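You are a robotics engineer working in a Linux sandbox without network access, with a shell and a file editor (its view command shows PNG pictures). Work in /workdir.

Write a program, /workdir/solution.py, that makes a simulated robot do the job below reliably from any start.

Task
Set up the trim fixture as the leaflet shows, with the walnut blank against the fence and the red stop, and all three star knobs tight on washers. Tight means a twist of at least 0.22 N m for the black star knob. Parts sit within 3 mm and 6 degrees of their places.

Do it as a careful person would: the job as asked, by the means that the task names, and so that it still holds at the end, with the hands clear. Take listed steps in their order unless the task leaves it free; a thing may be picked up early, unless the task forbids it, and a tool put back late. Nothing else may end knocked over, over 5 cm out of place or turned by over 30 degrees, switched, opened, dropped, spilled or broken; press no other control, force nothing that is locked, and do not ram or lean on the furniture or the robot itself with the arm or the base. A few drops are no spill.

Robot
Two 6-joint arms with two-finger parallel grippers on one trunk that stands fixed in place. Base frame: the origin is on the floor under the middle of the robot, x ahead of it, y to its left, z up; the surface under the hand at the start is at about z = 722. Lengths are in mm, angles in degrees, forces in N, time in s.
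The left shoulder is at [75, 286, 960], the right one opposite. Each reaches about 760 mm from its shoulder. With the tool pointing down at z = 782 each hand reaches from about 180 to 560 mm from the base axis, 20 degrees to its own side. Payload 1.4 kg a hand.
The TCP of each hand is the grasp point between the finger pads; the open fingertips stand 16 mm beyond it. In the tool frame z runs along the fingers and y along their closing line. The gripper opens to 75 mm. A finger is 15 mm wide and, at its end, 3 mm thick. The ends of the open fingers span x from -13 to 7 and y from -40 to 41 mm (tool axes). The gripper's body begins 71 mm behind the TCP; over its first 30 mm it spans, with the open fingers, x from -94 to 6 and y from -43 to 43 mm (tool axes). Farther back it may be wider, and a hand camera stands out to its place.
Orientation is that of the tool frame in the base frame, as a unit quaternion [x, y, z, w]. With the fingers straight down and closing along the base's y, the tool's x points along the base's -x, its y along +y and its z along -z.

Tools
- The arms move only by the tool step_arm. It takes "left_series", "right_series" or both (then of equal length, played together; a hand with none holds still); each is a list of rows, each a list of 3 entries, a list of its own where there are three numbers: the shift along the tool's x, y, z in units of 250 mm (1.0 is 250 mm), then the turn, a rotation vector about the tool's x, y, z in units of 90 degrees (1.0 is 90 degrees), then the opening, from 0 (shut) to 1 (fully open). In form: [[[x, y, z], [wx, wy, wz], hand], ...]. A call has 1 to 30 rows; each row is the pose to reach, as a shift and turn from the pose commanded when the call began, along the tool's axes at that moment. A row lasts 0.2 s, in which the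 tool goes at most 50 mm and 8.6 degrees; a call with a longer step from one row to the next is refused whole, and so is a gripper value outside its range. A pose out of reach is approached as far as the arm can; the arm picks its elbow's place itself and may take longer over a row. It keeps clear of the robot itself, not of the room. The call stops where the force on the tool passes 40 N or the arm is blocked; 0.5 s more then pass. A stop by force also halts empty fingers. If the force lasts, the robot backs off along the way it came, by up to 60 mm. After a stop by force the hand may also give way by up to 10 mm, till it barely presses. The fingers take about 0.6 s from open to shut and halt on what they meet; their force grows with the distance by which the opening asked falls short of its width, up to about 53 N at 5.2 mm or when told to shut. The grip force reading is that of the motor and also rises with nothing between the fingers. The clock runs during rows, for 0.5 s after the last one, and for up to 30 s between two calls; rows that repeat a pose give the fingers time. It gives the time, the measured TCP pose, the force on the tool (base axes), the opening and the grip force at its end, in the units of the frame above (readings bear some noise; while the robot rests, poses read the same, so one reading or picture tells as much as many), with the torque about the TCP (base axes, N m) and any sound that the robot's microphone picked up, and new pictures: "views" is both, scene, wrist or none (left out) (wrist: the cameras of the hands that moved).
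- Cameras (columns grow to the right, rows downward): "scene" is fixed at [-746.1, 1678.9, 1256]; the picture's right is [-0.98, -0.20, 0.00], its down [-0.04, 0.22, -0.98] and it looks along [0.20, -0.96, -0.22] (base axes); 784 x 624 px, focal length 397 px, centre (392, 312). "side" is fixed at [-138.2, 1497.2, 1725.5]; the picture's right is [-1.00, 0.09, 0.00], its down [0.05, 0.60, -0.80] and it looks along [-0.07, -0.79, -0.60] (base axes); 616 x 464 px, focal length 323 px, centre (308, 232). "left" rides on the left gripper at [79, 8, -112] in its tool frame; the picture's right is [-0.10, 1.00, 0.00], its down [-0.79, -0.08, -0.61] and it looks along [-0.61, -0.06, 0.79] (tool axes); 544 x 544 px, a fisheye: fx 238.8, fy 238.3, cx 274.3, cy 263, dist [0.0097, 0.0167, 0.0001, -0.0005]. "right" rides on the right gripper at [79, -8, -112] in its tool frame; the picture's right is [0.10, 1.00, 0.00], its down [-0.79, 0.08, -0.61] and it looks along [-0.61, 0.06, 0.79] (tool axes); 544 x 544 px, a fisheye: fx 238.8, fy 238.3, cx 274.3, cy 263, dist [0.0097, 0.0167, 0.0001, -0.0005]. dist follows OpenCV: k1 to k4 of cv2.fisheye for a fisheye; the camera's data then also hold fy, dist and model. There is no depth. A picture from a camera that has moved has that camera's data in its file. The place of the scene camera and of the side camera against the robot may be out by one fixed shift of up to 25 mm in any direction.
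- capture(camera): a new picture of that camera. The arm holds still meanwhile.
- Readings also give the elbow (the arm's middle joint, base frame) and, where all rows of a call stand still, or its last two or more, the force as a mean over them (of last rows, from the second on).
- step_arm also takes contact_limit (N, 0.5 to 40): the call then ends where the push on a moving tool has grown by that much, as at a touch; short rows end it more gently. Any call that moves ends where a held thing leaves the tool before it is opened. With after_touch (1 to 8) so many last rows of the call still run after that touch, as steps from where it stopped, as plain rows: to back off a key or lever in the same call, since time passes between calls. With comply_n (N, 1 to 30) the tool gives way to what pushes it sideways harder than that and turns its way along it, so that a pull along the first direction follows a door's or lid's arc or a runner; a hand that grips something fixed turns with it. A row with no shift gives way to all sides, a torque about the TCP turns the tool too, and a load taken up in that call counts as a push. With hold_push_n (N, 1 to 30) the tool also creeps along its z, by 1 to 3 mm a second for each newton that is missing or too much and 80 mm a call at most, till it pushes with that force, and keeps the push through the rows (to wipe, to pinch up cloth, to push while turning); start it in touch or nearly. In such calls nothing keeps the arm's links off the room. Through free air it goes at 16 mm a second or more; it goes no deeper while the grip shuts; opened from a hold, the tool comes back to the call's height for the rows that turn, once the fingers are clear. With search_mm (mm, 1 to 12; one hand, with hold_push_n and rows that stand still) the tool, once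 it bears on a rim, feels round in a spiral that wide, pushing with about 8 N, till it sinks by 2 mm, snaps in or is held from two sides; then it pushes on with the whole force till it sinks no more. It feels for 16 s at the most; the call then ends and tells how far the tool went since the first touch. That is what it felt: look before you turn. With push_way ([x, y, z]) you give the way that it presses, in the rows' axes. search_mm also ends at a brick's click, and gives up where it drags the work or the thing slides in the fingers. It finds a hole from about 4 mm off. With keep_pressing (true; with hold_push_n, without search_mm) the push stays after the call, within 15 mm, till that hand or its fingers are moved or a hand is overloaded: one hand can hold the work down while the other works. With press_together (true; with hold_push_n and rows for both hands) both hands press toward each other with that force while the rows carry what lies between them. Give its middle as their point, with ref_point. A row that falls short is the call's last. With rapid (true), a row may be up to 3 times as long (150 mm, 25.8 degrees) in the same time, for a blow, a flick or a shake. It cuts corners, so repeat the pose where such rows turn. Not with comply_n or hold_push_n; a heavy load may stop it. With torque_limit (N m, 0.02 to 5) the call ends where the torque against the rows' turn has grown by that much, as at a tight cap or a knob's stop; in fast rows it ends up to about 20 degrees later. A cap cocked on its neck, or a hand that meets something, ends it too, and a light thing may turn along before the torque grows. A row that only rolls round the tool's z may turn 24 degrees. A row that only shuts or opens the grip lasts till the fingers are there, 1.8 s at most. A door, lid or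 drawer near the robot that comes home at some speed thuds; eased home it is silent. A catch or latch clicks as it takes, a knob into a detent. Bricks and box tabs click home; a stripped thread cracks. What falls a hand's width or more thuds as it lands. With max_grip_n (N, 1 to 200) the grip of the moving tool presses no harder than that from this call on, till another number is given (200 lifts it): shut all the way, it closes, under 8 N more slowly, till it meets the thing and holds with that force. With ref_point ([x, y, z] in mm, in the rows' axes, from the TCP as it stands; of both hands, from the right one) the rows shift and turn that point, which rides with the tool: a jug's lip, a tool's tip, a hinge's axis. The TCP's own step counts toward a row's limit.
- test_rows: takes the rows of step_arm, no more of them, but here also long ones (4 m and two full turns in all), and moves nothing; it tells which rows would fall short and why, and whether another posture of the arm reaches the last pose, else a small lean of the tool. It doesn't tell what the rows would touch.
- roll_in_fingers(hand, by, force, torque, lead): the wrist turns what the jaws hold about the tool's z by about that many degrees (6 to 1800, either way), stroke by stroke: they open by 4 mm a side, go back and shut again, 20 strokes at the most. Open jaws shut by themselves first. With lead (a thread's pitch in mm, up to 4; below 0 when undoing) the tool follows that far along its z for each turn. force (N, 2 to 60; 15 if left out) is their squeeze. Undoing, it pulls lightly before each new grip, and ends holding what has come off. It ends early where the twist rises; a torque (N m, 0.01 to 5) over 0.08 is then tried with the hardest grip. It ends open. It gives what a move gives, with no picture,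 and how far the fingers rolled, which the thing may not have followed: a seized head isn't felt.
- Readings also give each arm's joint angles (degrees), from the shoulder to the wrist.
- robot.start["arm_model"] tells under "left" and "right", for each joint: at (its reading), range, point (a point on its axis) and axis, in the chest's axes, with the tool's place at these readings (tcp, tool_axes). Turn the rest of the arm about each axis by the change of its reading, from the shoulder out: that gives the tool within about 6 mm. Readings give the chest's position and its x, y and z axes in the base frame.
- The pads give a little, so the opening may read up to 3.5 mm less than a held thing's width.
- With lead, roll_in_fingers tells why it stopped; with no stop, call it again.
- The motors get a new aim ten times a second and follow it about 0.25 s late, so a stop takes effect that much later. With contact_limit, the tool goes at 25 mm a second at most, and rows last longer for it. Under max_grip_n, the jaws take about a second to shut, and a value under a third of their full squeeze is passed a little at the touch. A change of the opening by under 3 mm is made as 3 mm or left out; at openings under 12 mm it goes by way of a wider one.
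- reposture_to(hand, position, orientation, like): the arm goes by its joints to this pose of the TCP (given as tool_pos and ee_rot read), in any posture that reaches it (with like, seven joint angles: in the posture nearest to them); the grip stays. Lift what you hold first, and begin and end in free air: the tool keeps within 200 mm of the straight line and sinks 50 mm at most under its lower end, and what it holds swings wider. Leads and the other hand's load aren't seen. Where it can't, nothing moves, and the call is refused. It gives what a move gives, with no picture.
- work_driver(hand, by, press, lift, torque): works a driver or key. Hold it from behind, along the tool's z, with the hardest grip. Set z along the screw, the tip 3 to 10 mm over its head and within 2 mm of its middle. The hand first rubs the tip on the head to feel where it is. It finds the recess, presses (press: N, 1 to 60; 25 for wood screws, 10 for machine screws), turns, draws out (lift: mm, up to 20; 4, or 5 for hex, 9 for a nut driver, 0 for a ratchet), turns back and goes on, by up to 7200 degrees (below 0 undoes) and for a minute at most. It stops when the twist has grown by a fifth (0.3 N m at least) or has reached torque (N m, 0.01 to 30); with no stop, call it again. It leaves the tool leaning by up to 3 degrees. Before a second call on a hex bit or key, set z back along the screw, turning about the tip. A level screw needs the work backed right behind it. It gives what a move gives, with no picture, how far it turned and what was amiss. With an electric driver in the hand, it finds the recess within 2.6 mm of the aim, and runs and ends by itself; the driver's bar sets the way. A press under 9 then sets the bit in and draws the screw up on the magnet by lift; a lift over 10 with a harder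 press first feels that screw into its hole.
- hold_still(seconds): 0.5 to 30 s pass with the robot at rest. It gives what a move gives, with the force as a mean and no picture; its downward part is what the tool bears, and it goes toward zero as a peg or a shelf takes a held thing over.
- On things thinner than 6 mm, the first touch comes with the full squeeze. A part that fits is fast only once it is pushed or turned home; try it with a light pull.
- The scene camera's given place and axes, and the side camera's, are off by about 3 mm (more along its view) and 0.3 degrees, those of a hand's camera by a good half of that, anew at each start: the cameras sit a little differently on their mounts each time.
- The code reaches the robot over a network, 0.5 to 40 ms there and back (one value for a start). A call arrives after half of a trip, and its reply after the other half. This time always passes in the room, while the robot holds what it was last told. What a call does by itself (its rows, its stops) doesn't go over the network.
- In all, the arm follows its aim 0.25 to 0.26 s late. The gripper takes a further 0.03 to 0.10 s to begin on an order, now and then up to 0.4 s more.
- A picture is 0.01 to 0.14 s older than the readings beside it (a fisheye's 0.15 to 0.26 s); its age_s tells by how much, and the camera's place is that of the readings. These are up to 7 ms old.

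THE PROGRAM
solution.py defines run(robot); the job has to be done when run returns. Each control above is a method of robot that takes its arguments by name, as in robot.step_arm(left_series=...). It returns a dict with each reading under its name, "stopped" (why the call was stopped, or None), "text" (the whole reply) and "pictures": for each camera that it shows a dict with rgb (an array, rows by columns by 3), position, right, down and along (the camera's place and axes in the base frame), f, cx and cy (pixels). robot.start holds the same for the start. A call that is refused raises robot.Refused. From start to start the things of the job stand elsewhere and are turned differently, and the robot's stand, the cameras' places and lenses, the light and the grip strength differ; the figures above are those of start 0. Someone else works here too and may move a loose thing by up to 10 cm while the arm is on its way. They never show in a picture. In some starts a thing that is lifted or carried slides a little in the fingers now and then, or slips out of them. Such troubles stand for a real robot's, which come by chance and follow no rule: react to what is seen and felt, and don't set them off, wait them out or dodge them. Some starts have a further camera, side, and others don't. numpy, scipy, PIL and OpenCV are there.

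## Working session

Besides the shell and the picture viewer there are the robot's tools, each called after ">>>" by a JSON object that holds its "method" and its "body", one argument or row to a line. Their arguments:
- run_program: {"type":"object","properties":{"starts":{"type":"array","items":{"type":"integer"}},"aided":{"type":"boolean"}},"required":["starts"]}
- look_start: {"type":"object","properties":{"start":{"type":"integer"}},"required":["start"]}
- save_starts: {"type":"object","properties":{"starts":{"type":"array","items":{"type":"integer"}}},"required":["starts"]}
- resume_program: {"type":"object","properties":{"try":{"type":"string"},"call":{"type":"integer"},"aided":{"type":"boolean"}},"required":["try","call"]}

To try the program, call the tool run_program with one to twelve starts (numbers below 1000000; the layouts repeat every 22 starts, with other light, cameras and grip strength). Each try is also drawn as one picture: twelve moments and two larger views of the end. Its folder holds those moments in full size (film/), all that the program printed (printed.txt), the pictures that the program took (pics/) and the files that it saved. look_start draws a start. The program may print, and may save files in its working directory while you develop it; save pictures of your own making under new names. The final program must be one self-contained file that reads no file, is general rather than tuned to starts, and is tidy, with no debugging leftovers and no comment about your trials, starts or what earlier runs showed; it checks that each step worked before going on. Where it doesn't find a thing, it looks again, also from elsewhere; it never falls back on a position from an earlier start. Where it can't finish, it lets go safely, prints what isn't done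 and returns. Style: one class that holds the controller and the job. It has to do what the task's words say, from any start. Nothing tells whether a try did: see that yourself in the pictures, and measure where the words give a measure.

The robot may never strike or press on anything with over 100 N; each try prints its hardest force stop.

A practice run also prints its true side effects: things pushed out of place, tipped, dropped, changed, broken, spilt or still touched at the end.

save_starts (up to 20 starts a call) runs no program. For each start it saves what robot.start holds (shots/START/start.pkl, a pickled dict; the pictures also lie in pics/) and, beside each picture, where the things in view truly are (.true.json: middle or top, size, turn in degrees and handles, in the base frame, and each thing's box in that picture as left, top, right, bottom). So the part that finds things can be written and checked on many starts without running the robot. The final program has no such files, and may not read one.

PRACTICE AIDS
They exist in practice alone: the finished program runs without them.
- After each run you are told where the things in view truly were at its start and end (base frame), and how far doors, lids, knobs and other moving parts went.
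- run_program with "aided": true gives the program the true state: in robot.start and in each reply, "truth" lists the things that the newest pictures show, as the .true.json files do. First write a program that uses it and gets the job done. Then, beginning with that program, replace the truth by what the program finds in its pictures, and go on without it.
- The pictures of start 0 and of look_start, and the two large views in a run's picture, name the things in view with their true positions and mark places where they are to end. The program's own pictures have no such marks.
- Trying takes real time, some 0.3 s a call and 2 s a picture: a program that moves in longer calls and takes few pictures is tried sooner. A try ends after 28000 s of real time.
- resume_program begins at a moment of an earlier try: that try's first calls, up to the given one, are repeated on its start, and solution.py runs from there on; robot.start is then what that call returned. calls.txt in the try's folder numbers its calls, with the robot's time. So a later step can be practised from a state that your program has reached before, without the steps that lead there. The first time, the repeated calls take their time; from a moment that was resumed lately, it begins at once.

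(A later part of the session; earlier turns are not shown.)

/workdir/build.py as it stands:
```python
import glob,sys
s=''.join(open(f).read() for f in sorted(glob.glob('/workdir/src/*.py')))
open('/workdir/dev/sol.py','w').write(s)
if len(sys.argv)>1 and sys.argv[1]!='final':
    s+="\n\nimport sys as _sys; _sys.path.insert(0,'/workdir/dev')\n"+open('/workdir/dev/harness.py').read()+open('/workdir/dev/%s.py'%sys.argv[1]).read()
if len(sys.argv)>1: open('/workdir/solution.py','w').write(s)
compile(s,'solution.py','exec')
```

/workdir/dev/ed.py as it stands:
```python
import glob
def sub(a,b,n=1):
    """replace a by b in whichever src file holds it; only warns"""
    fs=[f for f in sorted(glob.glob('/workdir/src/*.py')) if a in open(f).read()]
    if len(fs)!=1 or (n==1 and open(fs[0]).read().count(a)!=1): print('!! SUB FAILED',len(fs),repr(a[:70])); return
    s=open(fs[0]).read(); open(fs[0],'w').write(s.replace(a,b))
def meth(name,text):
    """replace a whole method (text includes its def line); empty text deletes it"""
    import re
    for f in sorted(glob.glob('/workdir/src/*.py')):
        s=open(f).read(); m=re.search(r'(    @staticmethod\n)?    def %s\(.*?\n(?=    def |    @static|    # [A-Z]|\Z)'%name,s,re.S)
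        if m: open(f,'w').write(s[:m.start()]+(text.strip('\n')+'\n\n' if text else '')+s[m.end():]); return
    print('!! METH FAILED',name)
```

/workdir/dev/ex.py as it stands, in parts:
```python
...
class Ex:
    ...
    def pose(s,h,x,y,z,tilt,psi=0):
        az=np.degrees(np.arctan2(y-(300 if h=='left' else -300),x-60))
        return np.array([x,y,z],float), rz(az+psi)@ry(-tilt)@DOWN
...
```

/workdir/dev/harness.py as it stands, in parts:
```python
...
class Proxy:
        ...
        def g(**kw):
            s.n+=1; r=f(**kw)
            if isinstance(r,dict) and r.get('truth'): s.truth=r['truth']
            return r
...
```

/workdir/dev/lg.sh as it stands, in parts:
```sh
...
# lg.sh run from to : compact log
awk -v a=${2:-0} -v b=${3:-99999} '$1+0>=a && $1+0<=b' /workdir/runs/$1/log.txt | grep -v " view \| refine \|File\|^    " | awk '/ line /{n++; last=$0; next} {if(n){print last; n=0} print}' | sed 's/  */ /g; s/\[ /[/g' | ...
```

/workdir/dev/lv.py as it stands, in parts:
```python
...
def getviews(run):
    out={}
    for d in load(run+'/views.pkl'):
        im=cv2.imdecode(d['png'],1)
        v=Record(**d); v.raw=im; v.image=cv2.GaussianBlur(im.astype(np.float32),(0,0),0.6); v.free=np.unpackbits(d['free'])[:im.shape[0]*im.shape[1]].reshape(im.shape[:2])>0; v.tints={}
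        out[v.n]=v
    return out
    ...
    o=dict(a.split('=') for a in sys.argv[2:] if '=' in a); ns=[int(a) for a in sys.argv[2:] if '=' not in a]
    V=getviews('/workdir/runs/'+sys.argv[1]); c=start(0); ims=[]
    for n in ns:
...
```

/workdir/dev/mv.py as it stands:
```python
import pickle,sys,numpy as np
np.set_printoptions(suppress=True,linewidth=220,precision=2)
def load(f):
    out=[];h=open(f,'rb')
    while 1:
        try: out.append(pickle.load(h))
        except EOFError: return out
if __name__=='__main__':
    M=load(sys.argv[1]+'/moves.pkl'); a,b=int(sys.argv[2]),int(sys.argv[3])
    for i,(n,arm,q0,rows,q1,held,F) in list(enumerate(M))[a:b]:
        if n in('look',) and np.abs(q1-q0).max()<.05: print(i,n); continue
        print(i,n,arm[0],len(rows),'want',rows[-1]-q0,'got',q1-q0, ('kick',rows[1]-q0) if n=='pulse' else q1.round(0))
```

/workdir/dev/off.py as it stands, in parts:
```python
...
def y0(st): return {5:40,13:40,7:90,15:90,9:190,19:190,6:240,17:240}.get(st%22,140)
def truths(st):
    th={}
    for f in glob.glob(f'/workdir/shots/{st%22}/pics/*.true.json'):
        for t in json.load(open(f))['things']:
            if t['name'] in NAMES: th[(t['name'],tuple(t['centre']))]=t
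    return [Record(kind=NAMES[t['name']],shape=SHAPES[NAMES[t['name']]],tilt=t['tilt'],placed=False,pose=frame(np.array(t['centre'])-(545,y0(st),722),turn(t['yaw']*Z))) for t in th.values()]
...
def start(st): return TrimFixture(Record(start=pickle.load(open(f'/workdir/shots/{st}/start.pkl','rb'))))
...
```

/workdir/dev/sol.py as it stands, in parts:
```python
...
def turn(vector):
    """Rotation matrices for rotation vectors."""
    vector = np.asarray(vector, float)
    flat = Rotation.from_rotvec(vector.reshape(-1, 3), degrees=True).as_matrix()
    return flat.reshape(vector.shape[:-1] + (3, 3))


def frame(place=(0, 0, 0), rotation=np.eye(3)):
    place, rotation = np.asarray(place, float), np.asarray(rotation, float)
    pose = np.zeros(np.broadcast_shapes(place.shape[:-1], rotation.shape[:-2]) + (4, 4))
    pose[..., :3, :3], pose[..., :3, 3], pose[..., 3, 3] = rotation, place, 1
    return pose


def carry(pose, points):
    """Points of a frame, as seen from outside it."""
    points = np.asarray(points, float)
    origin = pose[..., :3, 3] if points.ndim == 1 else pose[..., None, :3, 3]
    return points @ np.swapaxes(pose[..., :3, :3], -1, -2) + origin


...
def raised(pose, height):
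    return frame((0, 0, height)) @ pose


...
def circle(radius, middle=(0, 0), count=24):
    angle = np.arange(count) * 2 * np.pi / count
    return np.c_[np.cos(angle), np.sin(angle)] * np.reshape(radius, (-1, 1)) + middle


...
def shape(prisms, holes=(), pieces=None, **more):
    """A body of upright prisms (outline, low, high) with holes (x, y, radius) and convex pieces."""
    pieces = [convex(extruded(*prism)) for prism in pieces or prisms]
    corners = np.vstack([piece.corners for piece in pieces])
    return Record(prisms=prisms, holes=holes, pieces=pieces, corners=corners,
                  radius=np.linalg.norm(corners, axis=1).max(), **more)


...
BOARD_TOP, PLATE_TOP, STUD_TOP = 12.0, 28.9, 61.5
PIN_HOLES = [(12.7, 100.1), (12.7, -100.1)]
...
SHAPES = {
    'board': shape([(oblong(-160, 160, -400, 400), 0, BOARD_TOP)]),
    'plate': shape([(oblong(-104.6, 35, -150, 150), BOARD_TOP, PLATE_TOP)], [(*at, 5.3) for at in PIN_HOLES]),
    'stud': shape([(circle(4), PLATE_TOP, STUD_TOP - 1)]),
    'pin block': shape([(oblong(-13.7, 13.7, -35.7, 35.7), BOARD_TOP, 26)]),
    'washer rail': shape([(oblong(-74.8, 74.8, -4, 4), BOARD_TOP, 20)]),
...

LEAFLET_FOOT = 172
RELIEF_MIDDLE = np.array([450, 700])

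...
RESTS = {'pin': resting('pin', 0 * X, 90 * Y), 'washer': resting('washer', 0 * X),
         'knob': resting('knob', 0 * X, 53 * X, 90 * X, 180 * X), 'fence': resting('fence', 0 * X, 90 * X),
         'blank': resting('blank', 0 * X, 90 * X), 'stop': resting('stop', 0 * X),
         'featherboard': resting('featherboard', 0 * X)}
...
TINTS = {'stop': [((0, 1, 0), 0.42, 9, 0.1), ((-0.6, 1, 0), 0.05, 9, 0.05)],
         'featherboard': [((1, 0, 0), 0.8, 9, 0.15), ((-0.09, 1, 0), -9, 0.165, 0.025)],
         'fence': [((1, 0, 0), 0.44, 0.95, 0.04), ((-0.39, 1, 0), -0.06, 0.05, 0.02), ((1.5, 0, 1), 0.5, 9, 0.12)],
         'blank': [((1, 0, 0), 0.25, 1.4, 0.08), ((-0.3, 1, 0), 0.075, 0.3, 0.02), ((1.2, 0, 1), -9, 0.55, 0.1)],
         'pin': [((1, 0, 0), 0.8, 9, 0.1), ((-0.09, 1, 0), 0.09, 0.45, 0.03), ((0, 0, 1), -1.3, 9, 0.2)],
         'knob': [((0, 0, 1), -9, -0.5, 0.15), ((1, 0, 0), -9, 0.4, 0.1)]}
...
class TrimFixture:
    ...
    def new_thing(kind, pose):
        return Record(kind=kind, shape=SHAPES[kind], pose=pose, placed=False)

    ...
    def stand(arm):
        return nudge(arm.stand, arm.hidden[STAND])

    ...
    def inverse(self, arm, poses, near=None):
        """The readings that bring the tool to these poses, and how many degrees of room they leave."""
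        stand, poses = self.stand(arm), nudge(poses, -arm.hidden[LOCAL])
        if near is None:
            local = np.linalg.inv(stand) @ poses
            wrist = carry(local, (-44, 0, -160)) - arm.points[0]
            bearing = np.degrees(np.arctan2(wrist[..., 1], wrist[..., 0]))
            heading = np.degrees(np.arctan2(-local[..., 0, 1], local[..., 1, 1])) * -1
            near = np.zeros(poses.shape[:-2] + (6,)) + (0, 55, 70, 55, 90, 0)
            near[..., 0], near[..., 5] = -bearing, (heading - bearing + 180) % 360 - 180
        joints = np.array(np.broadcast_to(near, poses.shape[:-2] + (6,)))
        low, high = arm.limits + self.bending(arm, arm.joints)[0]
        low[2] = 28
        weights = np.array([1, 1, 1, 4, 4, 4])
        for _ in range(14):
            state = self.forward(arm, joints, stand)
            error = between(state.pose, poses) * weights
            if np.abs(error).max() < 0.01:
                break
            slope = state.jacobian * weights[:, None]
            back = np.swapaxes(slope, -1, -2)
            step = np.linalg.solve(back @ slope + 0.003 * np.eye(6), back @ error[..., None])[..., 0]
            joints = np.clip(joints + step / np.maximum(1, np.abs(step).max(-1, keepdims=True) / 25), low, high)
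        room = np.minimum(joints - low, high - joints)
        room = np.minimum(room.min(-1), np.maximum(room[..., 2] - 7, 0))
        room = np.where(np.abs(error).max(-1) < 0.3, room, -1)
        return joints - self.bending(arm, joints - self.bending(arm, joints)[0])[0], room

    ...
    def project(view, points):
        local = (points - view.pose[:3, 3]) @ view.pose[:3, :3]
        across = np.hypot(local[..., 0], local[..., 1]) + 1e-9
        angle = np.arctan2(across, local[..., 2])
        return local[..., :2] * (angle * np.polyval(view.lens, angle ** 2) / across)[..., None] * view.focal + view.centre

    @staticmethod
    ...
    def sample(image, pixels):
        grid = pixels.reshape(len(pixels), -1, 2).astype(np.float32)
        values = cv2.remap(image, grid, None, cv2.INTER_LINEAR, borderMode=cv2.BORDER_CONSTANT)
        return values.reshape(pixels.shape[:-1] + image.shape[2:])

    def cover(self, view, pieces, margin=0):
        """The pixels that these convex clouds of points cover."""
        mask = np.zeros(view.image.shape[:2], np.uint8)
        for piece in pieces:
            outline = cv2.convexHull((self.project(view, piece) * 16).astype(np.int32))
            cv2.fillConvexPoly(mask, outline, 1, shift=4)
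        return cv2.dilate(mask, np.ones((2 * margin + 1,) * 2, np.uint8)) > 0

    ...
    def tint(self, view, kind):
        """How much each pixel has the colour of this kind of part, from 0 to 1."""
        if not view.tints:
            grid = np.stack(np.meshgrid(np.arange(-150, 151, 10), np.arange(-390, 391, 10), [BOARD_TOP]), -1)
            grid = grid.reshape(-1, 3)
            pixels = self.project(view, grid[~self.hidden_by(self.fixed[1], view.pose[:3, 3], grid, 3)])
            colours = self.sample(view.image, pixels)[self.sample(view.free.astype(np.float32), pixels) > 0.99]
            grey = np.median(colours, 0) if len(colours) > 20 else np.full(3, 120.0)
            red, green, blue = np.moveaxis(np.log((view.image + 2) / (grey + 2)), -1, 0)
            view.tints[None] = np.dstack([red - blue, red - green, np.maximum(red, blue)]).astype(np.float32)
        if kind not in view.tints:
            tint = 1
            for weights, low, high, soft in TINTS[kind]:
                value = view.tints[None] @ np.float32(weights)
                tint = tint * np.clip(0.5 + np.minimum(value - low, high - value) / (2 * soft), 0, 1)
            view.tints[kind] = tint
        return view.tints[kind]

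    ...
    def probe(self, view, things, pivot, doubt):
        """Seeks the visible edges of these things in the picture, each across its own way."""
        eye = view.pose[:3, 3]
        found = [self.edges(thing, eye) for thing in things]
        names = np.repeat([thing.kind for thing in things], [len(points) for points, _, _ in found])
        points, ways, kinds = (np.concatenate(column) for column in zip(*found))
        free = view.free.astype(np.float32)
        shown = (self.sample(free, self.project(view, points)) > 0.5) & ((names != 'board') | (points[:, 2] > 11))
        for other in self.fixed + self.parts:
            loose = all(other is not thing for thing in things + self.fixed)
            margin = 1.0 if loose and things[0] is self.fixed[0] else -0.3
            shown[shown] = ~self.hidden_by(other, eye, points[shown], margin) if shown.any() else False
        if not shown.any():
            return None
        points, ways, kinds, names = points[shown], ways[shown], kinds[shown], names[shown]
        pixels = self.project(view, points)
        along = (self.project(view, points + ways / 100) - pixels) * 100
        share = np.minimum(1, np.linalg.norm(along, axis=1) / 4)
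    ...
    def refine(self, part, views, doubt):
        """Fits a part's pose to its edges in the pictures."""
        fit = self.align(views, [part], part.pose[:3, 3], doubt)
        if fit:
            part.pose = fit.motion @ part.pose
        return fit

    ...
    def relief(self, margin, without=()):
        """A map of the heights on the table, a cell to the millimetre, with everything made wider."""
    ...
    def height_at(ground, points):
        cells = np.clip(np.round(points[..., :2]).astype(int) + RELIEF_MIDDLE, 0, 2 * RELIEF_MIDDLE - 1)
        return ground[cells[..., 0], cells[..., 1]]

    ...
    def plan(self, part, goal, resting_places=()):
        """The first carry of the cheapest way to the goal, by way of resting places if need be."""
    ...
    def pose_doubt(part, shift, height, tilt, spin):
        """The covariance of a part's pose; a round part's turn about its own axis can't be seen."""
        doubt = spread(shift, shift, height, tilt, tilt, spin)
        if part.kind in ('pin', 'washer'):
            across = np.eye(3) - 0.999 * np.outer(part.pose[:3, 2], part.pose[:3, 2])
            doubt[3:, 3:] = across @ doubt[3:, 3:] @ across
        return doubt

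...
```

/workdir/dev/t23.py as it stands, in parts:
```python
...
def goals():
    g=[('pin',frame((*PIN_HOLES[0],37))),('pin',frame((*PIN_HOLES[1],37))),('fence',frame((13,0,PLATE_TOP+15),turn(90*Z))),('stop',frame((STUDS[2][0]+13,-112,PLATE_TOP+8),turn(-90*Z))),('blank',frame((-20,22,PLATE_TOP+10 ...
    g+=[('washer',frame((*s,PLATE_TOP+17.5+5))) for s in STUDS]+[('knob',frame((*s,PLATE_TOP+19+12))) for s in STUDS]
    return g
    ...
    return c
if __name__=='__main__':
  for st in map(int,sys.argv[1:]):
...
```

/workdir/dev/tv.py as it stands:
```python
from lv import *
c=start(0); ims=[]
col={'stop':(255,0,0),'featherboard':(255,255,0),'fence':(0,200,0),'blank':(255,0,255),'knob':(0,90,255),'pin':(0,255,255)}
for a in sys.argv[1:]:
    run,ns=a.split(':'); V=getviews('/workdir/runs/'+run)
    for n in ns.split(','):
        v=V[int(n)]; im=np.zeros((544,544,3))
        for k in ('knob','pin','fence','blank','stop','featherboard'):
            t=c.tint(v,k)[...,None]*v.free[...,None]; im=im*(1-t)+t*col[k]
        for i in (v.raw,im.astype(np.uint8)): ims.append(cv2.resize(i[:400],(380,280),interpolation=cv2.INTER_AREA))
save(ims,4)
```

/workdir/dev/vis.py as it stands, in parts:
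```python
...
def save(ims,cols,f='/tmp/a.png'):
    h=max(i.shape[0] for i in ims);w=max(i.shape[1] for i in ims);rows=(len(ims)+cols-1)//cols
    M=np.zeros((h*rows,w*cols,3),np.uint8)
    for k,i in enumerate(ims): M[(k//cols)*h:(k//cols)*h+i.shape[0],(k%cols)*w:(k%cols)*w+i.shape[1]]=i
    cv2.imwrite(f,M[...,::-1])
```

```bash
cd /workdir && export OMP_NUM_THREADS=1 OPENBLAS_NUM_THREADS=1 && PYTHONPATH=dev python3 - <<'E'
from ed import *
sub("""            heading = np.degrees(np.arctan2(-local[..., 0, 1], local[..., 1, 1])) * -1
""","""            heading = np.degrees(np.arctan2(-local[..., 0, 1], local[..., 1, 1]))
""")
sub("""            near[..., 0], near[..., 5] = -bearing, (heading - bearing + 180) % 360 - 180
""","""            near[..., 0], near[..., 5] = -arm.side * bearing, arm.side * ((heading - bearing + 180) % 360 - 180)
""")
E
python3 build.py; cat dev/t23.py; cd dev; cat > t25.py <<'E'
from off import *
def world(st):
    c=start(st)
    for a in c.arms: a.stand=frame((-545,-y0(st),-722))
    c.parts=truths(st)
    for t in c.parts:
        if t.tilt>20: t.pose=t.pose@frame(rotation=turn(t.tilt*X))
    return c
def desc(c,m):
    if not m: return 'NONE'
    return '%s c%.1f st%d tilt %d/%d w%d'%(m.arm.name[0],m.cost,m.station,np.degrees(np.arccos(-(m.start@m.grip)[2,2])),np.degrees(np.arccos(-(m.end@m.grip)[2,2])),m.width)
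SEAT=dict(fence=frame((12.7,0,PLATE_TOP+15),turn(90*Z)),stop=frame((-38.4,-112.2,PLATE_TOP+8),turn(-90*Z)),blank=frame((-19,20.3,PLATE_TOP+10),turn(90*Z)),featherboard=frame((-44.8,35.15,PLATE_TOP+8),turn(-90*Z)))
def put(c,k):
    if k=='pin':
        for t,h in zip([t for t in c.parts if t.kind=='pin'],PIN_HOLES): t.pose=frame((*h,42)); t.placed=True
    else:
        t=[t for t in c.parts if t.kind==k][0]; t.pose=SEAT[k]; t.placed=True
if __name__=='__main__':
  for st in map(int,sys.argv[1:]) if (sys:=__import__('sys')) else 0:
    c=world(st); g=lambda k:[t for t in c.parts if t.kind==k][0]
    s=g('stop'); d=[np.linalg.norm((carry(c.stand(a),a.points[0])-s.pose[:3,3])[:2]) for a in c.arms]
    a=desc(c,c.plan(s,raised(SEAT['stop'],2))); put(c,'pin'); put(c,'fence')
    b=desc(c,c.plan(s,raised(SEAT['stop'],2))); put(c,'stop'); put(c,'blank')
    print(st,'d %d %d'%tuple(d),'early',a,'| late',b,'| feather',desc(c,c.plan(g('featherboard'),raised(SEAT['featherboard'],19))),flush=True)
E
(python3 t25.py 0 1 2 3 4 5 6 7 8 9 10 > /tmp/p1.txt 2>&1 & python3 t25.py 11 12 13 14 15 16 17 18 19 20 21 > /tmp/p2.txt 2>&1; wait); cat /tmp/p1.txt /tmp/p2.txt
```

```text
from off import *
import sys
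def goals():
    g=[('pin',frame((*PIN_HOLES[0],37))),('pin',frame((*PIN_HOLES[1],37))),('fence',frame((13,0,PLATE_TOP+15),turn(90*Z))),('stop',frame((STUDS[2][0]+13,-112,PLATE_TOP+8),turn(-90*Z))),('blank',frame((-20,22,PLATE_TOP+10),turn(90*Z))),('featherboard',frame((-59+14.6,35,PLATE_TOP+8+16),turn(-90*Z)))]
    g+=[('washer',frame((*s,PLATE_TOP+17.5+5))) for s in STUDS]+[('knob',frame((*s,PLATE_TOP+19+12))) for s in STUDS]
    return g
def setup(st):
    c=start(st); c.parts=truths(st)
    for a in c.arms: a.stand=frame((-545,-y0(st),-722))
    for t in c.parts:
        if t.kind=='knob' and t.tilt>20: t.pose=t.pose@frame(rotation=turn(t.tilt*X))
    return c
if __name__=='__main__':
  for st in map(int,sys.argv[1:]):
    c=setup(st); o=[]; t0=time.time()
    for kind,goal in goals():
        part=max([t for t in c.parts if t.kind==kind and not t.placed],key=lambda t:t.pose[1,3]-t.pose[0,3]*.01); s=kind[:2]+':'
        for k in range(5):
            p=c.plan(part,goal,[frame((*PIN_HOLES[1],37))] if kind=='pin' and goal[1,3]>0 and part.pose[1,3]<-120 else [])
            if not p: s+='NONE'; break
            a,b=p.start@p.grip,p.end@p.grip; th=lambda T:np.degrees(np.arctan2(-T[2,0],-T[2,2]))
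            s+='%s%d/%d%s(%d,%d)'%(p.arm.name[0].upper(),th(a),th(b),'w%d'%p.width if kind=='stop' else '',c.inverse(p.arm,a)[1],c.inverse(p.arm,b)[1])
            part.pose=p.end
            if p.station==1: break
        part.pose=goal; part.placed=True
        if kind=='blank': part.pose=frame((12,0,0))@goal
        if kind=='featherboard': part.pose=raised(goal,-16)
        o.append(s)
    print(st,y0(st),'%.0fs'%(time.time()-t0),' '.join(o),flush=True)
0 d 700 603 early r c12.0 st1 tilt 29/29 w70 | late r c12.7 st34 tilt 34/35 w70 | feather l c6.7 st1 tilt 20/20 w59
1 d 650 682 early NONE | late NONE | feather l c6.5 st1 tilt 20/20 w59
2 d 661 738 early NONE | late NONE | feather l c6.5 st1 tilt 20/20 w59
3 d 618 743 early l c11.3 st6 tilt 35/34 w44 | late l c11.3 st6 tilt 35/34 w44 | feather l c12.4 st7 tilt 45/45 w59
4 d 644 713 early NONE | late NONE | feather NONE
5 d 711 564 early r c9.1 st4 tilt 24/24 w44 | late r c9.1 st4 tilt 24/24 w44 | feather NONE
6 d 567 763 early l c9.0 st1 tilt 24/24 w70 | late l c11.0 st11 tilt 24/24 w70 | feather l c12.2 st16 tilt 45/45 w59
7 d 748 622 early NONE | late NONE | feather l c3.8 st1 tilt 0/0 w59
8 d 664 667 early r c15.5 st8 tilt 50/50 w44 | late r c15.5 st8 tilt 50/50 w44 | feather l c8.0 st1 tilt 25/24 w59
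9 d 691 683 early NONE | late NONE | feather l c10.0 st11 tilt 34/34 w59
10 d 652 685 early NONE | late NONE | feather l c4.0 st1 tilt 0/0 w59
11 d 644 750 early NONE | late NONE | feather l c5.6 st1 tilt 15/15 w59
12 d 690 627 early r c15.7 st6 tilt 40/39 w70 | late r c15.7 st6 tilt 40/39 w70 | feather l c4.1 st1 tilt 0/0 w59
13 d 599 730 early l c9.6 st2 tilt 34/34 w44 | late l c9.6 st2 tilt 34/34 w44 | feather l c4.1 st1 tilt 9/9 w59
14 d 617 728 early l c11.1 st9 tilt 39/39 w44 | late l c11.1 st9 tilt 39/39 w44 | feather l c4.4 st1 tilt 9/9 w59
15 d 656 662 early l c12.7 st2 tilt 39/39 w44 | late l c12.7 st2 tilt 39/39 w44 | feather l c5.5 st1 tilt 20/20 w59
16 d 604 748 early l c10.0 st1 tilt 34/34 w44 | late l c10.0 st1 tilt 34/34 w44 | feather l c6.6 st1 tilt 15/15 w59
17 d 709 683 early NONE | late NONE | feather l c4.4 st1 tilt 15/15 w59
18 d 655 677 early l c11.5 st9 tilt 39/39 w44 | late l c11.5 st9 tilt 39/39 w44 | feather l c4.1 st1 tilt 9/9 w59
19 d 626 739 early l c13.3 st11 tilt 40/39 w70 | late NONE | feather l c10.8 st3 tilt 35/34 w59
20 d 673 629 early r c15.7 st6 tilt 39/39 w70 | late r c15.7 st6 tilt 39/39 w70 | feather NONE
21 d 679 656 early r c16.7 st13 tilt 45/45 w70 | late r c16.7 st13 tilt 45/45 w70 | feather l c4.0 st1 tilt 0/0 w59
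```

```bash
cd /workdir/dev && export OMP_NUM_THREADS=1 OPENBLAS_NUM_THREADS=1 && cat > om.py <<'E'
from lv import *
c=start(0); ims=[]
for run in sys.argv[1:]:
    V=getviews('/workdir/runs/'+run)
    g=np.stack(np.meshgrid(np.arange(400,-500,-3.),np.arange(750,-750,-3.),[0],indexing='ij'),-1)[:,:,0]
    A=W=0
    for v in V.values():
        p=c.project(v,g); d=g-v.pose[:3,3]; D=np.linalg.norm(d,axis=-1)
        w=(c.sample(v.free.astype(np.float32),p)>.99)*(v.pose[2,3]/D**2)**4*1e8
        A=A+c.sample(v.image,p)*w[...,None]; W=W+w
    im=(A/(W[...,None]+1e-12)).clip(0,255).astype(np.uint8)
    for x in range(-400,400,100): cv2.putText(im,str(x),(0,(400-x)//3+3),0,.3,(0,255,0)); im[(400-x)//3,::4]=(0,255,0)
    for y in range(-700,701,100): cv2.putText(im,str(y),((750-y)//3-8,295),0,.3,(0,255,0)); im[::4,(750-y)//3]=(0,255,0)
    ims.append(im)
save(ims,2)
E
python3 om.py 020_start112 020_start115 020_start117 020_start130
```

```text
(no output)
```

View /tmp/a.png

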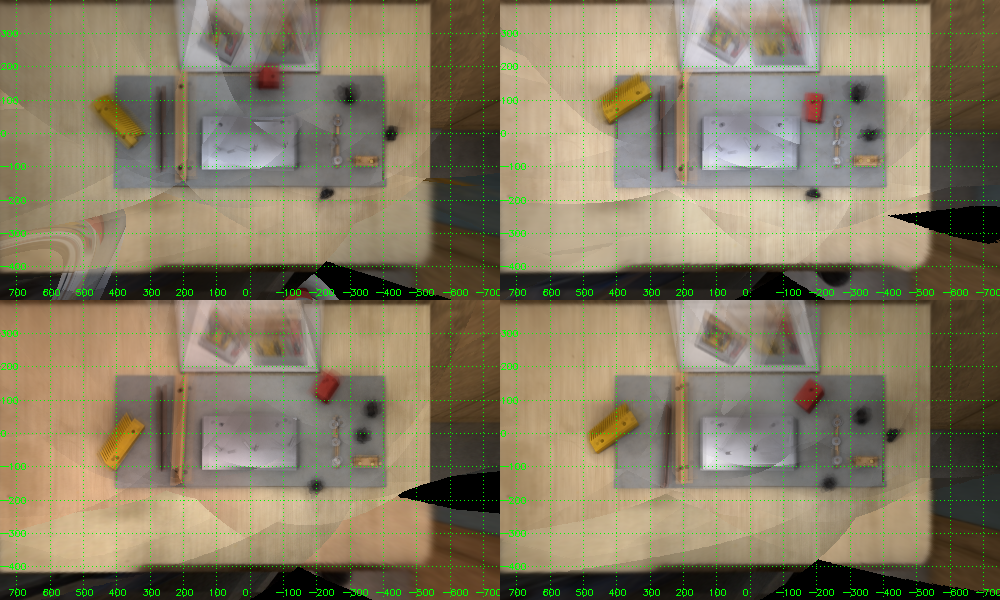

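```bash
cd /workdir && export OMP_NUM_THREADS=1 OPENBLAS_NUM_THREADS=1 && PYTHONPATH=dev python3 - <<'E'
from ed import *
sub("""        angle = np.arctan2(across, local[..., 2])
        return local[..., :2] * (angle * np.polyval(view.lens, angle ** 2) / across)[..., None] * view.focal + view.centre
""","""        angle = np.minimum(np.arctan2(across, local[..., 2]), 1.8)
        radius = angle * np.polyval(view.lens, angle ** 2)
        return local[..., :2] * (radius / across)[..., None] * view.focal + view.centre
""")
sub("""LEAFLET_FOOT = 172
""","""COUNTS = {'featherboard': 1, 'stop': 1, 'fence': 1, 'blank': 1, 'knob': 3, 'pin': 2, 'washer': 3}
PIN_SEATS = [frame((*at, 42)) for at in PIN_HOLES]
PIN_STORES = [frame((-85, y, 37)) for y in (-323, -367)]

TABLE = np.array([(-390, -515), (260, 650)])
LEAFLET_FOOT = 172
""")
sub("""            view.tints[None] = np.dstack([red - blue, red - green, np.maximum(red, blue)]).astype(np.float32)
""","""            view.tints[None] = np.dstack([red - blue, red - green, np.maximum(red, blue)]).astype(np.float32)
            slope = np.hypot(*np.gradient(green.astype(np.float32)))
            view.tints['washer'] = slope ** 2 / (slope ** 2 + 0.035 ** 2)
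""")
E
cat > src/45_find.py <<'E'
    # Finding parts

    def loose(self):
        return [part for part in self.parts if not part.placed]

    def sightings(self, kind, views, middle, reach):
        """Poses in which the pictures, laid out on the table, look like this kind of part; the best first."""
        cell = 1.5 if kind in ('pin', 'washer') else 3
        low, high = np.maximum(TABLE[0], middle[:2] - reach), np.minimum(TABLE[1], middle[:2] + reach)
        grid = np.stack(np.meshgrid(*map(np.arange, low, high, (cell, cell)), indexing='ij'), -1)
        ground = self.height_at(self.relief(0, self.loose()), grid)
        points = np.dstack([grid, ground + RESTS[kind][-1][2, 3] * (2 if kind == 'washer' else 1)])
        looks = weights = 0
        for view in views:
            others = [carry(part.pose, piece.corners) for part in self.loose() for piece in part.shape.pieces]
            clear = (view.free & ~self.cover(view, others, 1)).astype(np.float32)
            pixels, sight = self.project(view, points), view.pose[:3, 3] - points
            weight = self.sample(clear, pixels) * (250 * sight[..., 2] / (sight ** 2).sum(-1)) ** 3
            looks = looks + weight * (2 * self.sample(self.tint(view, kind), pixels) - 1)
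            weights = weights + weight
        looks = (looks / (weights + 0.01)).astype(np.float32)
        found = []
        for pose, template in self.templates(kind, cell):
            match = cv2.filter2D(looks, -1, template, borderType=cv2.BORDER_CONSTANT) * (ground < 50)
            peaks = (match == cv2.dilate(match, np.ones((9, 9), np.uint8))) & (match > 0.4)
            found += [(match[at], frame((*grid[at], ground[at])) @ pose) for at in zip(*np.nonzero(peaks))]
        kept = []
        for match, pose in sorted(found, key=lambda pair: -pair[0]):
            if all(np.linalg.norm(pose[:2, 3] - other[:2, 3]) > 18 for _, other in kept) and len(kept) < 6:
                kept.append((match, pose))
        return kept

    @staticmethod
    def templates(kind, cell):
        """A part's resting poses, each with a picture from above that is positive on it and negative round it."""
        size = int((SHAPES[kind].radius + 14) / cell)
        grid = np.stack(np.meshgrid(*[np.arange(-size, size + 1) * cell] * 2, indexing='ij'), -1)
        rest = RESTS[kind][-(kind == 'pin')]
        yaws = [0] if kind in ('knob', 'washer') else np.arange(0, 180, 4 if SHAPES[kind].radius > 100 else 10)
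        for yaw in yaws:
            pose = frame(rotation=turn(yaw * Z)) @ rest
            planes = ConvexHull(carry(pose, SHAPES[kind].corners)[:, :2]).equations
            beyond = (grid @ planes[:, :2].T + planes[:, 2]).max(-1)
            if kind == 'washer':
                on = (np.abs(beyond) < 0.9) | (np.abs(beyond + 7.6) < 0.9)
                off = (np.abs(beyond + 3.8) < 1.2) | (np.abs(beyond - 6) < 1.5)
            else:
                on, off = beyond < -2 * (kind == 'knob'), (beyond > cell) & (beyond < 4 * cell)
            yield pose, (on / on.sum() - off / off.sum()).astype(np.float32)

    def guesses(self, kind, sighting):
        """The poses that a sighting may stand for."""
        place = sighting[:3, 3] - RESTS[kind][-(kind == 'pin')][2, 3] * Z
        if kind == 'knob':
            ground = self.height_at(self.relief(0, self.loose()), place[:2] + circle(9, count=8))
            return [frame((*place[:2], level), turn(yaw * Z)) @ rest for level in np.unique(ground)
                    for rest in RESTS[kind] for yaw in ((0, 30) if abs(rest[2, 2]) > 0.99 else range(0, 360, 30))]
        yaw = np.degrees(np.arctan2(-sighting[0, 1], sighting[1, 1]))
        halves = (0, 180) if kind in ('stop', 'featherboard') else (0,)
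        return [frame(place, turn((yaw + half) * Z)) @ rest for rest in RESTS[kind] for half in halves]

    def likeness(self, part, views, fit):
        """How well a fitted part explains the pictures, by its edges and its colour, from 0 to 1."""
        if not fit or fit.count < 8:
            return 0
        likeness = fit.merit / (fit.count + 5)
        if part.kind in TINTS:
            pieces = [carry(part.pose, piece.corners) for piece in part.shape.pieces]
            tints = np.hstack([self.tint(view, part.kind)[self.cover(view, pieces) & view.free] for view in views])
            likeness *= min(1, 0.3 + tints.mean())
        return likeness

    def examine(self, kind, poses, views, shift=2.5):
        """The part of this kind that fits the pictures best, starting from each of these poses."""
        place = poses[0][:3, 3]
        views = [view for view in views if self.sample(view.free.astype(np.float32), self.project(view, place[None]))]
        views = sorted(views, key=lambda view: np.sum((view.pose[:3, 3] - place) ** 2) / view.pose[2, 3])[:3]
        best = Record(likeness=0)
        for pose in poses if views else ():
            part = self.new_thing(kind, pose)
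            ground = self.height_at(self.relief(0, self.loose()), carry(pose, part.shape.corners))
            uneven = np.ptp(ground) > 5 and kind not in ('pin', 'washer')
            spin = min(10, 350 / part.shape.radius)
            fit = self.refine(part, views, self.pose_doubt(part, shift, 0.4 + 2 * uneven, 0.5 + 5 * uneven, spin))
            part.likeness = self.likeness(part, views, fit)
            best = max(best, part, key=lambda thing: thing.likeness)
        return best

E
python3 build.py; cd dev; cat > t26.py <<'E'
from lv import *
def truth_parts(st):
    T=truths(st)
    for t in T:
        if t.kind=='washer': t.pose[2,3]=21.5
    return T
if __name__=='__main__':
  kinds=sys.argv[1].split(',')
  for run in sys.argv[2:]:
    st=int(run.split('start')[1]); V=getviews('/workdir/runs/'+run); c=start(st%22); views=[V[i] for i in range(10)]; T=truth_parts(st)
    for kind in kinds:
        order=list(COUNTS); c.parts=[t for t in T if order.index(t.kind)<order.index(kind)]
        t0=time.time(); S=c.sightings(kind,views,np.zeros(3),700); t1=time.time(); o=[]
        for m,p in S:
            d=min(np.linalg.norm((t.pose-p)[:2,3]) for t in T if t.kind==kind)
            b=c.examine(kind,c.guesses(kind,p),views)
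            if b.likeness:
                t=min((t for t in T if t.kind==kind),key=lambda t:np.linalg.norm((t.pose-b.pose)[:3,3])); e=np.linalg.norm((t.pose-b.pose)[:3,3])
                tilt=np.degrees(np.arccos(b.pose[2,2].clip(-1,1))); dy=(np.degrees(np.arctan2(b.pose[1,0],b.pose[0,0])-np.arctan2(t.pose[1,0],t.pose[0,0]))+180)%360-180
                o.append(('m%.2f d%d L%.2f e%.1f t%d/%d y%d'%(m,d,b.likeness,e,tilt,t.tilt,dy)) if d<15 else '(m%.2f L%.2f @%d,%d)'%(m,b.likeness,*b.pose[:2,3]))
            else: o.append('(m%.2f d%d L0)'%(m,d))
        print(st,kind[:5],'%.1f+%.1fs'%(t1-t0,time.time()-t1),' | '.join(o),flush=True)
E
python3 t26.py featherboard,stop,fence,blank,knob,pin,washer 020_start112 020_start130
```

```text
112 feath 0.3+0.4s m1.45 d5 L0.50 e0.8 t0/0 y0 | (m1.42 L0.29 @44,404) | (m0.61 L0.05 @61,409) | (m0.59 L0.03 @-2,365) | (m0.56 L0.04 @18,360) | (m0.54 L0.07 @18,334)
112 stop 0.2+0.2s m1.29 d4 L0.54 e0.5 t0/0 y0 | (m0.65 L0.04 @-7,346) | (m0.58 L0.01 @83,439) | (m0.43 L0.02 @41,398)
112 fence 0.3+0.6s (m1.46 L0.33 @30,205) | m1.41 d9 L0.40 e0.7 t0/0 y0 | (m0.65 L0.36 @-36,206) | (m0.46 L0.33 @52,205) | (m0.45 L0.28 @91,205) | (m0.43 L0.34 @-54,205)
112 blank 0.3+0.5s m1.56 d9 L0.42 e0.6 t0/0 y0 | (m0.87 L0.35 @38,265) | (m0.73 L0.29 @-49,265) | (m0.73 L0.34 @-27,265) | (m0.53 L0.08 @-29,201) | (m0.53 L0.11 @-29,213)
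112 knob 0.1+5.0s m1.61 d3 L0.29 e0.5 t53/53 y134 | m1.40 d1 L0.30 e1.0 t90/90 y178 | m1.29 d5 L0.36 e0.1 t0/0 y-120 | (m0.69 L0.04 @-126,201) | (m0.65 L0.03 @135,203) | (m0.60 L0.04 @-94,266)
112 pin 0.7+0.2s (m1.01 L0.17 @192,-74) | (m0.91 L0.10 @193,-94) | m0.78 d7 L0.21 e13.5 t0/0 y170 | (m0.70 L0.10 @201,104) | (m0.66 L0.03 @-87,266) | m0.63 d14 L0.15 e19.6 t89/0 y-159
112 washe 0.3+0.1s m0.77 d1 L0.63 e0.3 t0/0 y89 | (m0.62 L0.15 @-169,-246) | (m0.60 L0.20 @197,-155) | m0.56 d1 L0.51 e0.4 t0/0 y89 | (m0.55 L0.15 @199,54) | (m0.47 L0.31 @-98,265)
130 feath 0.2+0.4s m1.23 d1 L0.65 e1.3 t9/9 y0 | (m0.95 L0.28 @6,424) | (m0.72 L0.04 @26,399) | (m0.66 L0.04 @24,379) | (m0.63 L0.06 @5,450) | (m0.63 L0.07 @-25,445)
130 stop 0.1+0.3s m1.51 d1 L0.60 e0.5 t0/0 y0 | (m0.64 L0.04 @27,365) | (m0.56 L0.05 @10,368) | (m0.53 L0.01 @-27,472) | (m0.44 L0.02 @-30,455) | (m0.41 L0.05 @43,384)
130 fence 0.3+0.3s (m1.47 L0.37 @34,205) | m1.44 d9 L0.43 e0.8 t0/0 y0 | (m0.71 L0.37 @-35,205) | (m0.50 L0.37 @53,205)
130 blank 0.3+0.4s m1.36 d7 L0.56 e1.0 t0/0 y0 | (m0.66 L0.47 @1,244) | (m0.61 L0.44 @50,240) | (m0.54 L0.14 @-29,200) | (m0.50 L0.14 @38,200) | (m0.48 L0.21 @-29,213)
130 knob 0.1+4.6s m1.50 d1 L0.33 e0.5 t1/0 y0 | m1.49 d3 L0.30 e0.9 t89/90 y178 | m1.16 d6 L0.34 e0.3 t0/0 y-59 | (m0.66 L0.03 @-125,201) | (m0.64 L0.03 @135,202) | (m0.58 L0.04 @-135,259)
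130 pin 0.6+0.2s (m1.03 L0.14 @192,-74) | (m0.91 L0.08 @194,-93) | (m0.79 L0.12 @202,113) | m0.76 d3 L0.24 e13.5 t0/0 y159 | (m0.65 L0.03 @-130,253) | (m0.63 L0.44 @-44,442)
130 washe 0.3+0.1s m0.75 d1 L0.62 e0.1 t0/0 y89 | (m0.54 L0.17 @198,-155) | (m0.53 L0.19 @197,56) | m0.52 d1 L0.45 e0.1 t0/0 y89 | (m0.46 L0.13 @-50,79) | (m0.43 L0.20 @200,148)
```

```bash
cd /workdir && export OMP_NUM_THREADS=1 OPENBLAS_NUM_THREADS=1 && PYTHONPATH=dev python3 - <<'E'
from ed import *
sub("""PIN_STORES = [frame((-85, y, 37)) for y in (-323, -367)]
""","""HOLDERS = {'pin': [frame((-85, y, 37)) for y in (-323, -367)] + PIN_SEATS,
           'washer': [frame((x, -262, 21.5)) for x in (-85, -30, 25)]}
LEAST_LIKENESS = {'featherboard': 0.3, 'stop': 0.25, 'fence': 0.2, 'blank': 0.2, 'knob': 0.15, 'pin': 0.2, 'washer': 0.35}
""")
sub("""LEAFLET_FOOT = 172
""","""LEAFLET_FOOT = 172
LEAFLET = [np.array([(LEAFLET_FOOT + z / 1.45, y + side, z) for z in (0, 60, 280) for side in (0, 40)])
           for y in range(-220, 220, 40)]
""")
sub("""        for other in self.fixed + self.parts:
            loose""","""        for other in self.fixed + self.parts + things[:1]:
            loose""")
sub("""        looks = weights = 0
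        for view in views:
            others = [carry(part.pose, piece.corners) for part in self.loose() for piece in part.shape.pieces]
            clear = (view.free & ~self.cover(view, others, 1)).astype(np.float32)
""","""        known = [carry(part.pose, piece.corners) for part in self.parts for piece in part.shape.pieces
                 if not (part.placed and part.kind in ('stop', 'featherboard'))]
        looks = weights = 0
        for view in views:
            clear = (view.free & ~self.cover(view, known + LEAFLET, 1)).astype(np.float32)
""")
sub("""            if all(np.linalg.norm(pose[:2, 3] - other[:2, 3]) > 18 for _, other in kept) and len(kept) < 6:
                kept.append((match, pose))
        return kept
""","""            if all(np.linalg.norm(pose[:2, 3] - other[:2, 3]) > 18 for other in kept):
                kept.append(pose)
        return kept
""")
sub("""        for match, pose in sorted(found, key=lambda pair: -pair[0]):
""","""        for _, pose in sorted(found, key=lambda pair: -pair[0]):
""")
sub("""        return [frame(place, turn((yaw + half) * Z)) @ rest for rest in RESTS[kind] for half in halves]
""","""        shifts = np.arange(-36, 37, 12) if kind in ('fence', 'blank') else (0,)
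        return [frame(place, turn((yaw + half) * Z)) @ frame(shift * X) @ rest
                for rest in RESTS[kind] for half in halves for shift in shifts]
""")
E
cat >> src/45_find.py <<'E'
    def find(self, kind, views, count=1, middle=np.zeros(3), reach=700):
        """Up to so many parts of this kind that the pictures show near a place and that are not yet known."""
        choices = [self.guesses(kind, pose) for pose in self.sightings(kind, views, middle, reach)[:count + 2]]
        choices += [[pose] for pose in HOLDERS.get(kind, ()) if np.abs(pose[:2, 3] - middle[:2]).max() < reach]
        found = []
        for part in sorted((self.examine(kind, poses, views) for poses in choices), key=lambda part: -part.likeness):
            if part.likeness > LEAST_LIKENESS[kind] and len(found) < count and not any(
                    other.kind == kind and np.linalg.norm((other.pose - part.pose)[:2, 3]) < 20
                    for other in self.parts + found):
                found.append(part)
        return found

E
python3 build.py; cd dev; cat > t27.py <<'E'
from t26 import *
def err(b,T):
    t=min((t for t in T if t.kind==b.kind),key=lambda t:np.linalg.norm((t.pose-b.pose)[:3,3])); e=np.linalg.norm((t.pose-b.pose)[:3,3])
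    tilt=np.degrees(np.arccos(b.pose[2,2].clip(-1,1))); dy=(np.degrees(np.arctan2(b.pose[1,0],b.pose[0,0])-np.arctan2(t.pose[1,0],t.pose[0,0]))+180)%360-180
    per={'knob':60,'fence':180,'blank':180,'pin':1,'washer':1}.get(b.kind,360); dy=(dy+per/2)%per-per/2
    if b.kind=='knob' and 20<t.tilt<170: dy=0
    bad=e>2.2 or abs(tilt-t.tilt)>4 or abs(dy)>3
    return '%s%.2f'%(b.kind[:2],b.likeness)+('!e%.0f,t%d/%d,y%d'%(e,tilt,t.tilt,dy) if bad else '')
if __name__=='__main__':
  for run in sys.argv[1:]:
    st=int(run.split('start')[1]); V=getviews('/workdir/runs/'+run); c=start(st%22); views=[V[i] for i in range(10)]; T=truth_parts(st); t0=time.time(); o=[]
    for kind,n in COUNTS.items():
        F=c.find(kind,views,n); c.parts+=F; o+=[err(b,T) for b in F]+['MISS '+kind]*(n-len(F))
    print(st,'%.0fs'%(time.time()-t0),' '.join(o),flush=True)
    L=[l.split() for l in open('/workdir/runs/'+run+'/log.txt') if 'LOOKED' in l]; o=[]; t0=time.time()
    P=sorted([t for t in T if t.kind in('knob','stop','featherboard','blank')]+[[t for t in T if t.kind=='washer'][0]],key=lambda t:t.pose[1,3])
    for t,a,b in zip(P,L[::2],L[1::2]):
        keep=list(c.parts); c.parts=[p for p in keep if not(p.kind==t.kind and np.linalg.norm((p.pose-t.pose)[:2,3])<15)]
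        F=c.find(t.kind,[V[int(x[3])] for x in (a,b) if x[3]!='None'],1,t.pose[:3,3],t.shape.radius+30); o+=[err(b,T) for b in F] or ['MISS '+t.kind]; c.parts=keep
    if L: print('     close %.0fs'%(time.time()-t0),' '.join(o),flush=True)
E
(python3 t27.py 020_start11{0,1,2,3,4,5} 017_start{3,6} > /tmp/p1.txt 2>&1 & python3 t27.py 020_start1{17,18,21,22,28,30} 017_start{13,15,16} > /tmp/p2.txt 2>&1; wait); cat /tmp/p1.txt /tmp/p2.txt
```

```text
110 13s fe0.52 st0.58 fe0.27!e35,t94/0,y0 bl0.46 kn0.47 kn0.46 kn0.35 pi0.43 pi0.34 wa0.63 wa0.49 wa0.39
     close 5s kn0.43 kn0.50 wa0.53 st0.52 kn0.49 bl0.29!e78,t0/0,y0 fe0.58
111 12s fe0.61 st0.62 fe0.29 bl0.51 kn0.49 kn0.41 kn0.37 pi0.35 pi0.30 wa0.66 wa0.48 wa0.42
     close 5s kn0.32 kn0.46 wa0.52 kn0.51 st0.55 bl0.31!e74,t0/0,y0 fe0.46
112 11s fe0.51 st0.54 fe0.41!e22,t89/0,y0 bl0.48 kn0.46 kn0.40 kn0.38 pi0.39 pi0.31 wa0.63 wa0.51 wa0.40
     close 6s kn0.42 MISS knob wa0.57 kn0.36 st0.50 bl0.30!e80,t1/0,y0 fe0.52
113 12s fe0.49 st0.55 fe0.33 bl0.40 kn0.51 kn0.46 kn0.42 pi0.38 pi0.33 wa0.59 wa0.47 wa0.42
     close 5s kn0.49 kn0.39 wa0.54 kn0.46 st0.50 bl0.32!e42,t1/0,y0 fe0.45
114 11s fe0.54!e2,t0/0,y0 st0.47 fe0.25 bl0.48 kn0.44 kn0.42 kn0.36 pi0.33 pi0.27 wa0.66 wa0.47 wa0.36
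     close 6s kn0.33 kn0.16!e8,t90/0,y-2 wa0.63 kn0.49 st0.53 bl0.33!e73,t0/0,y0 fe0.52
115 8s fe0.63 st0.59 fe0.29 bl0.54 kn0.49 kn0.49 kn0.37 pi0.40 pi0.36 wa0.61 wa0.48 wa0.41
     close 3s kn0.57 kn0.44 wa0.54 st0.62 kn0.39 bl0.38!e84,t8/0,y0 fe0.53
3 9s fe0.56 st0.65 fe0.33 bl0.48 kn0.50 kn0.48 kn0.43 pi0.47 pi0.36 wa0.62 wa0.48 wa0.44
6 9s fe0.48 st0.58 fe0.35 bl0.39 kn0.53 kn0.50 kn0.46 pi0.35 pi0.31 wa0.60 wa0.43 wa0.43
117 14s fe0.52 st0.66 fe0.39 bl0.54 kn0.50 kn0.46 kn0.42 pi0.43 pi0.38 wa0.59 wa0.50 wa0.41
     close 6s kn0.48 kn0.59 wa0.54 st0.59 kn0.55 bl0.40!e75,t0/0,y0 fe0.53
118 12s fe0.39!e7,t6/9,y0 st0.55 fe0.44!e21,t90/0,y0 bl0.55 kn0.47 kn0.46 kn0.44 pi0.37 pi0.27 wa0.63 wa0.45 wa0.37
     close 4s kn0.33 kn0.49 wa0.59 kn0.44 st0.50 bl0.35!e68,t0/0,y0 fe0.60
121 11s fe0.63 st0.54 fe0.38 bl0.59 kn0.52 kn0.42 kn0.38 pi0.60!e754,t89/0,y0 pi0.36 wa0.60 wa0.46 MISS washer
     close 7s kn0.32 kn0.44 wa0.59 kn0.48 st0.63 bl0.49 fe0.63
122 11s fe0.66 st0.54 fe0.31 bl0.60 kn0.45 kn0.45 kn0.45 pi0.31 pi0.29 wa0.60 wa0.46 wa0.37
     close 5s kn0.53 kn0.49 wa0.60 st0.54 kn0.54 bl0.45 fe0.59
128 11s fe0.64 st0.59 fe0.36 bl0.61 kn0.46 kn0.43 kn0.41 pi0.42 pi0.33 wa0.64 wa0.49 wa0.41
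     close 4s kn0.32 kn0.50 wa0.57 kn0.47 st0.58 bl0.41!e73,t0/0,y0 fe0.50
130 8s fe0.65 st0.60 fe0.43 bl0.56 kn0.45 kn0.41 kn0.38 pi0.47 pi0.32 wa0.62 wa0.45 wa0.39
     close 3s kn0.41 kn0.39 wa0.58 kn0.47 st0.54 bl0.33!e105,t2/0,y0 fe0.59
13 8s fe0.45 st0.58 MISS fence bl0.51 kn0.46 kn0.45 kn0.39 pi0.39 pi0.35 wa0.63 wa0.48 wa0.43
15 8s fe0.61 st0.60 fe0.25 bl0.50 kn0.55 kn0.51 kn0.49 pi0.43 pi0.36 wa0.60 wa0.47 wa0.44
16 8s fe0.48 st0.62 fe0.27!e4,t0/0,y0 bl0.44 kn0.51 kn0.51 kn0.50 pi0.48 pi0.36 wa0.59 wa0.48 wa0.45
```

```bash
cd /workdir/dev && export OMP_NUM_THREADS=1 OPENBLAS_NUM_THREADS=1 && grep LOOKED ../runs/020_start11{2,4}/log.txt | awk '{printf "%s %s; ",$3,$4}'; python3 tv.py 020_start112:12,13,20,21 020_start114:12,13 017_start13:1,2
```

```text
knob 10; knob 11; knob 12; knob 13; washer 14; washer 15; knob 16; knob 17; stop 18; stop 19; blank 20; blank 21; featherboard 22; featherboard 23; knob 10; knob 11; knob 12; knob 13; washer 14; washer 15; knob 16; knob 17; stop 18; stop 19; blank 20; blank 21; featherboard 22; featherboard 23; 
```

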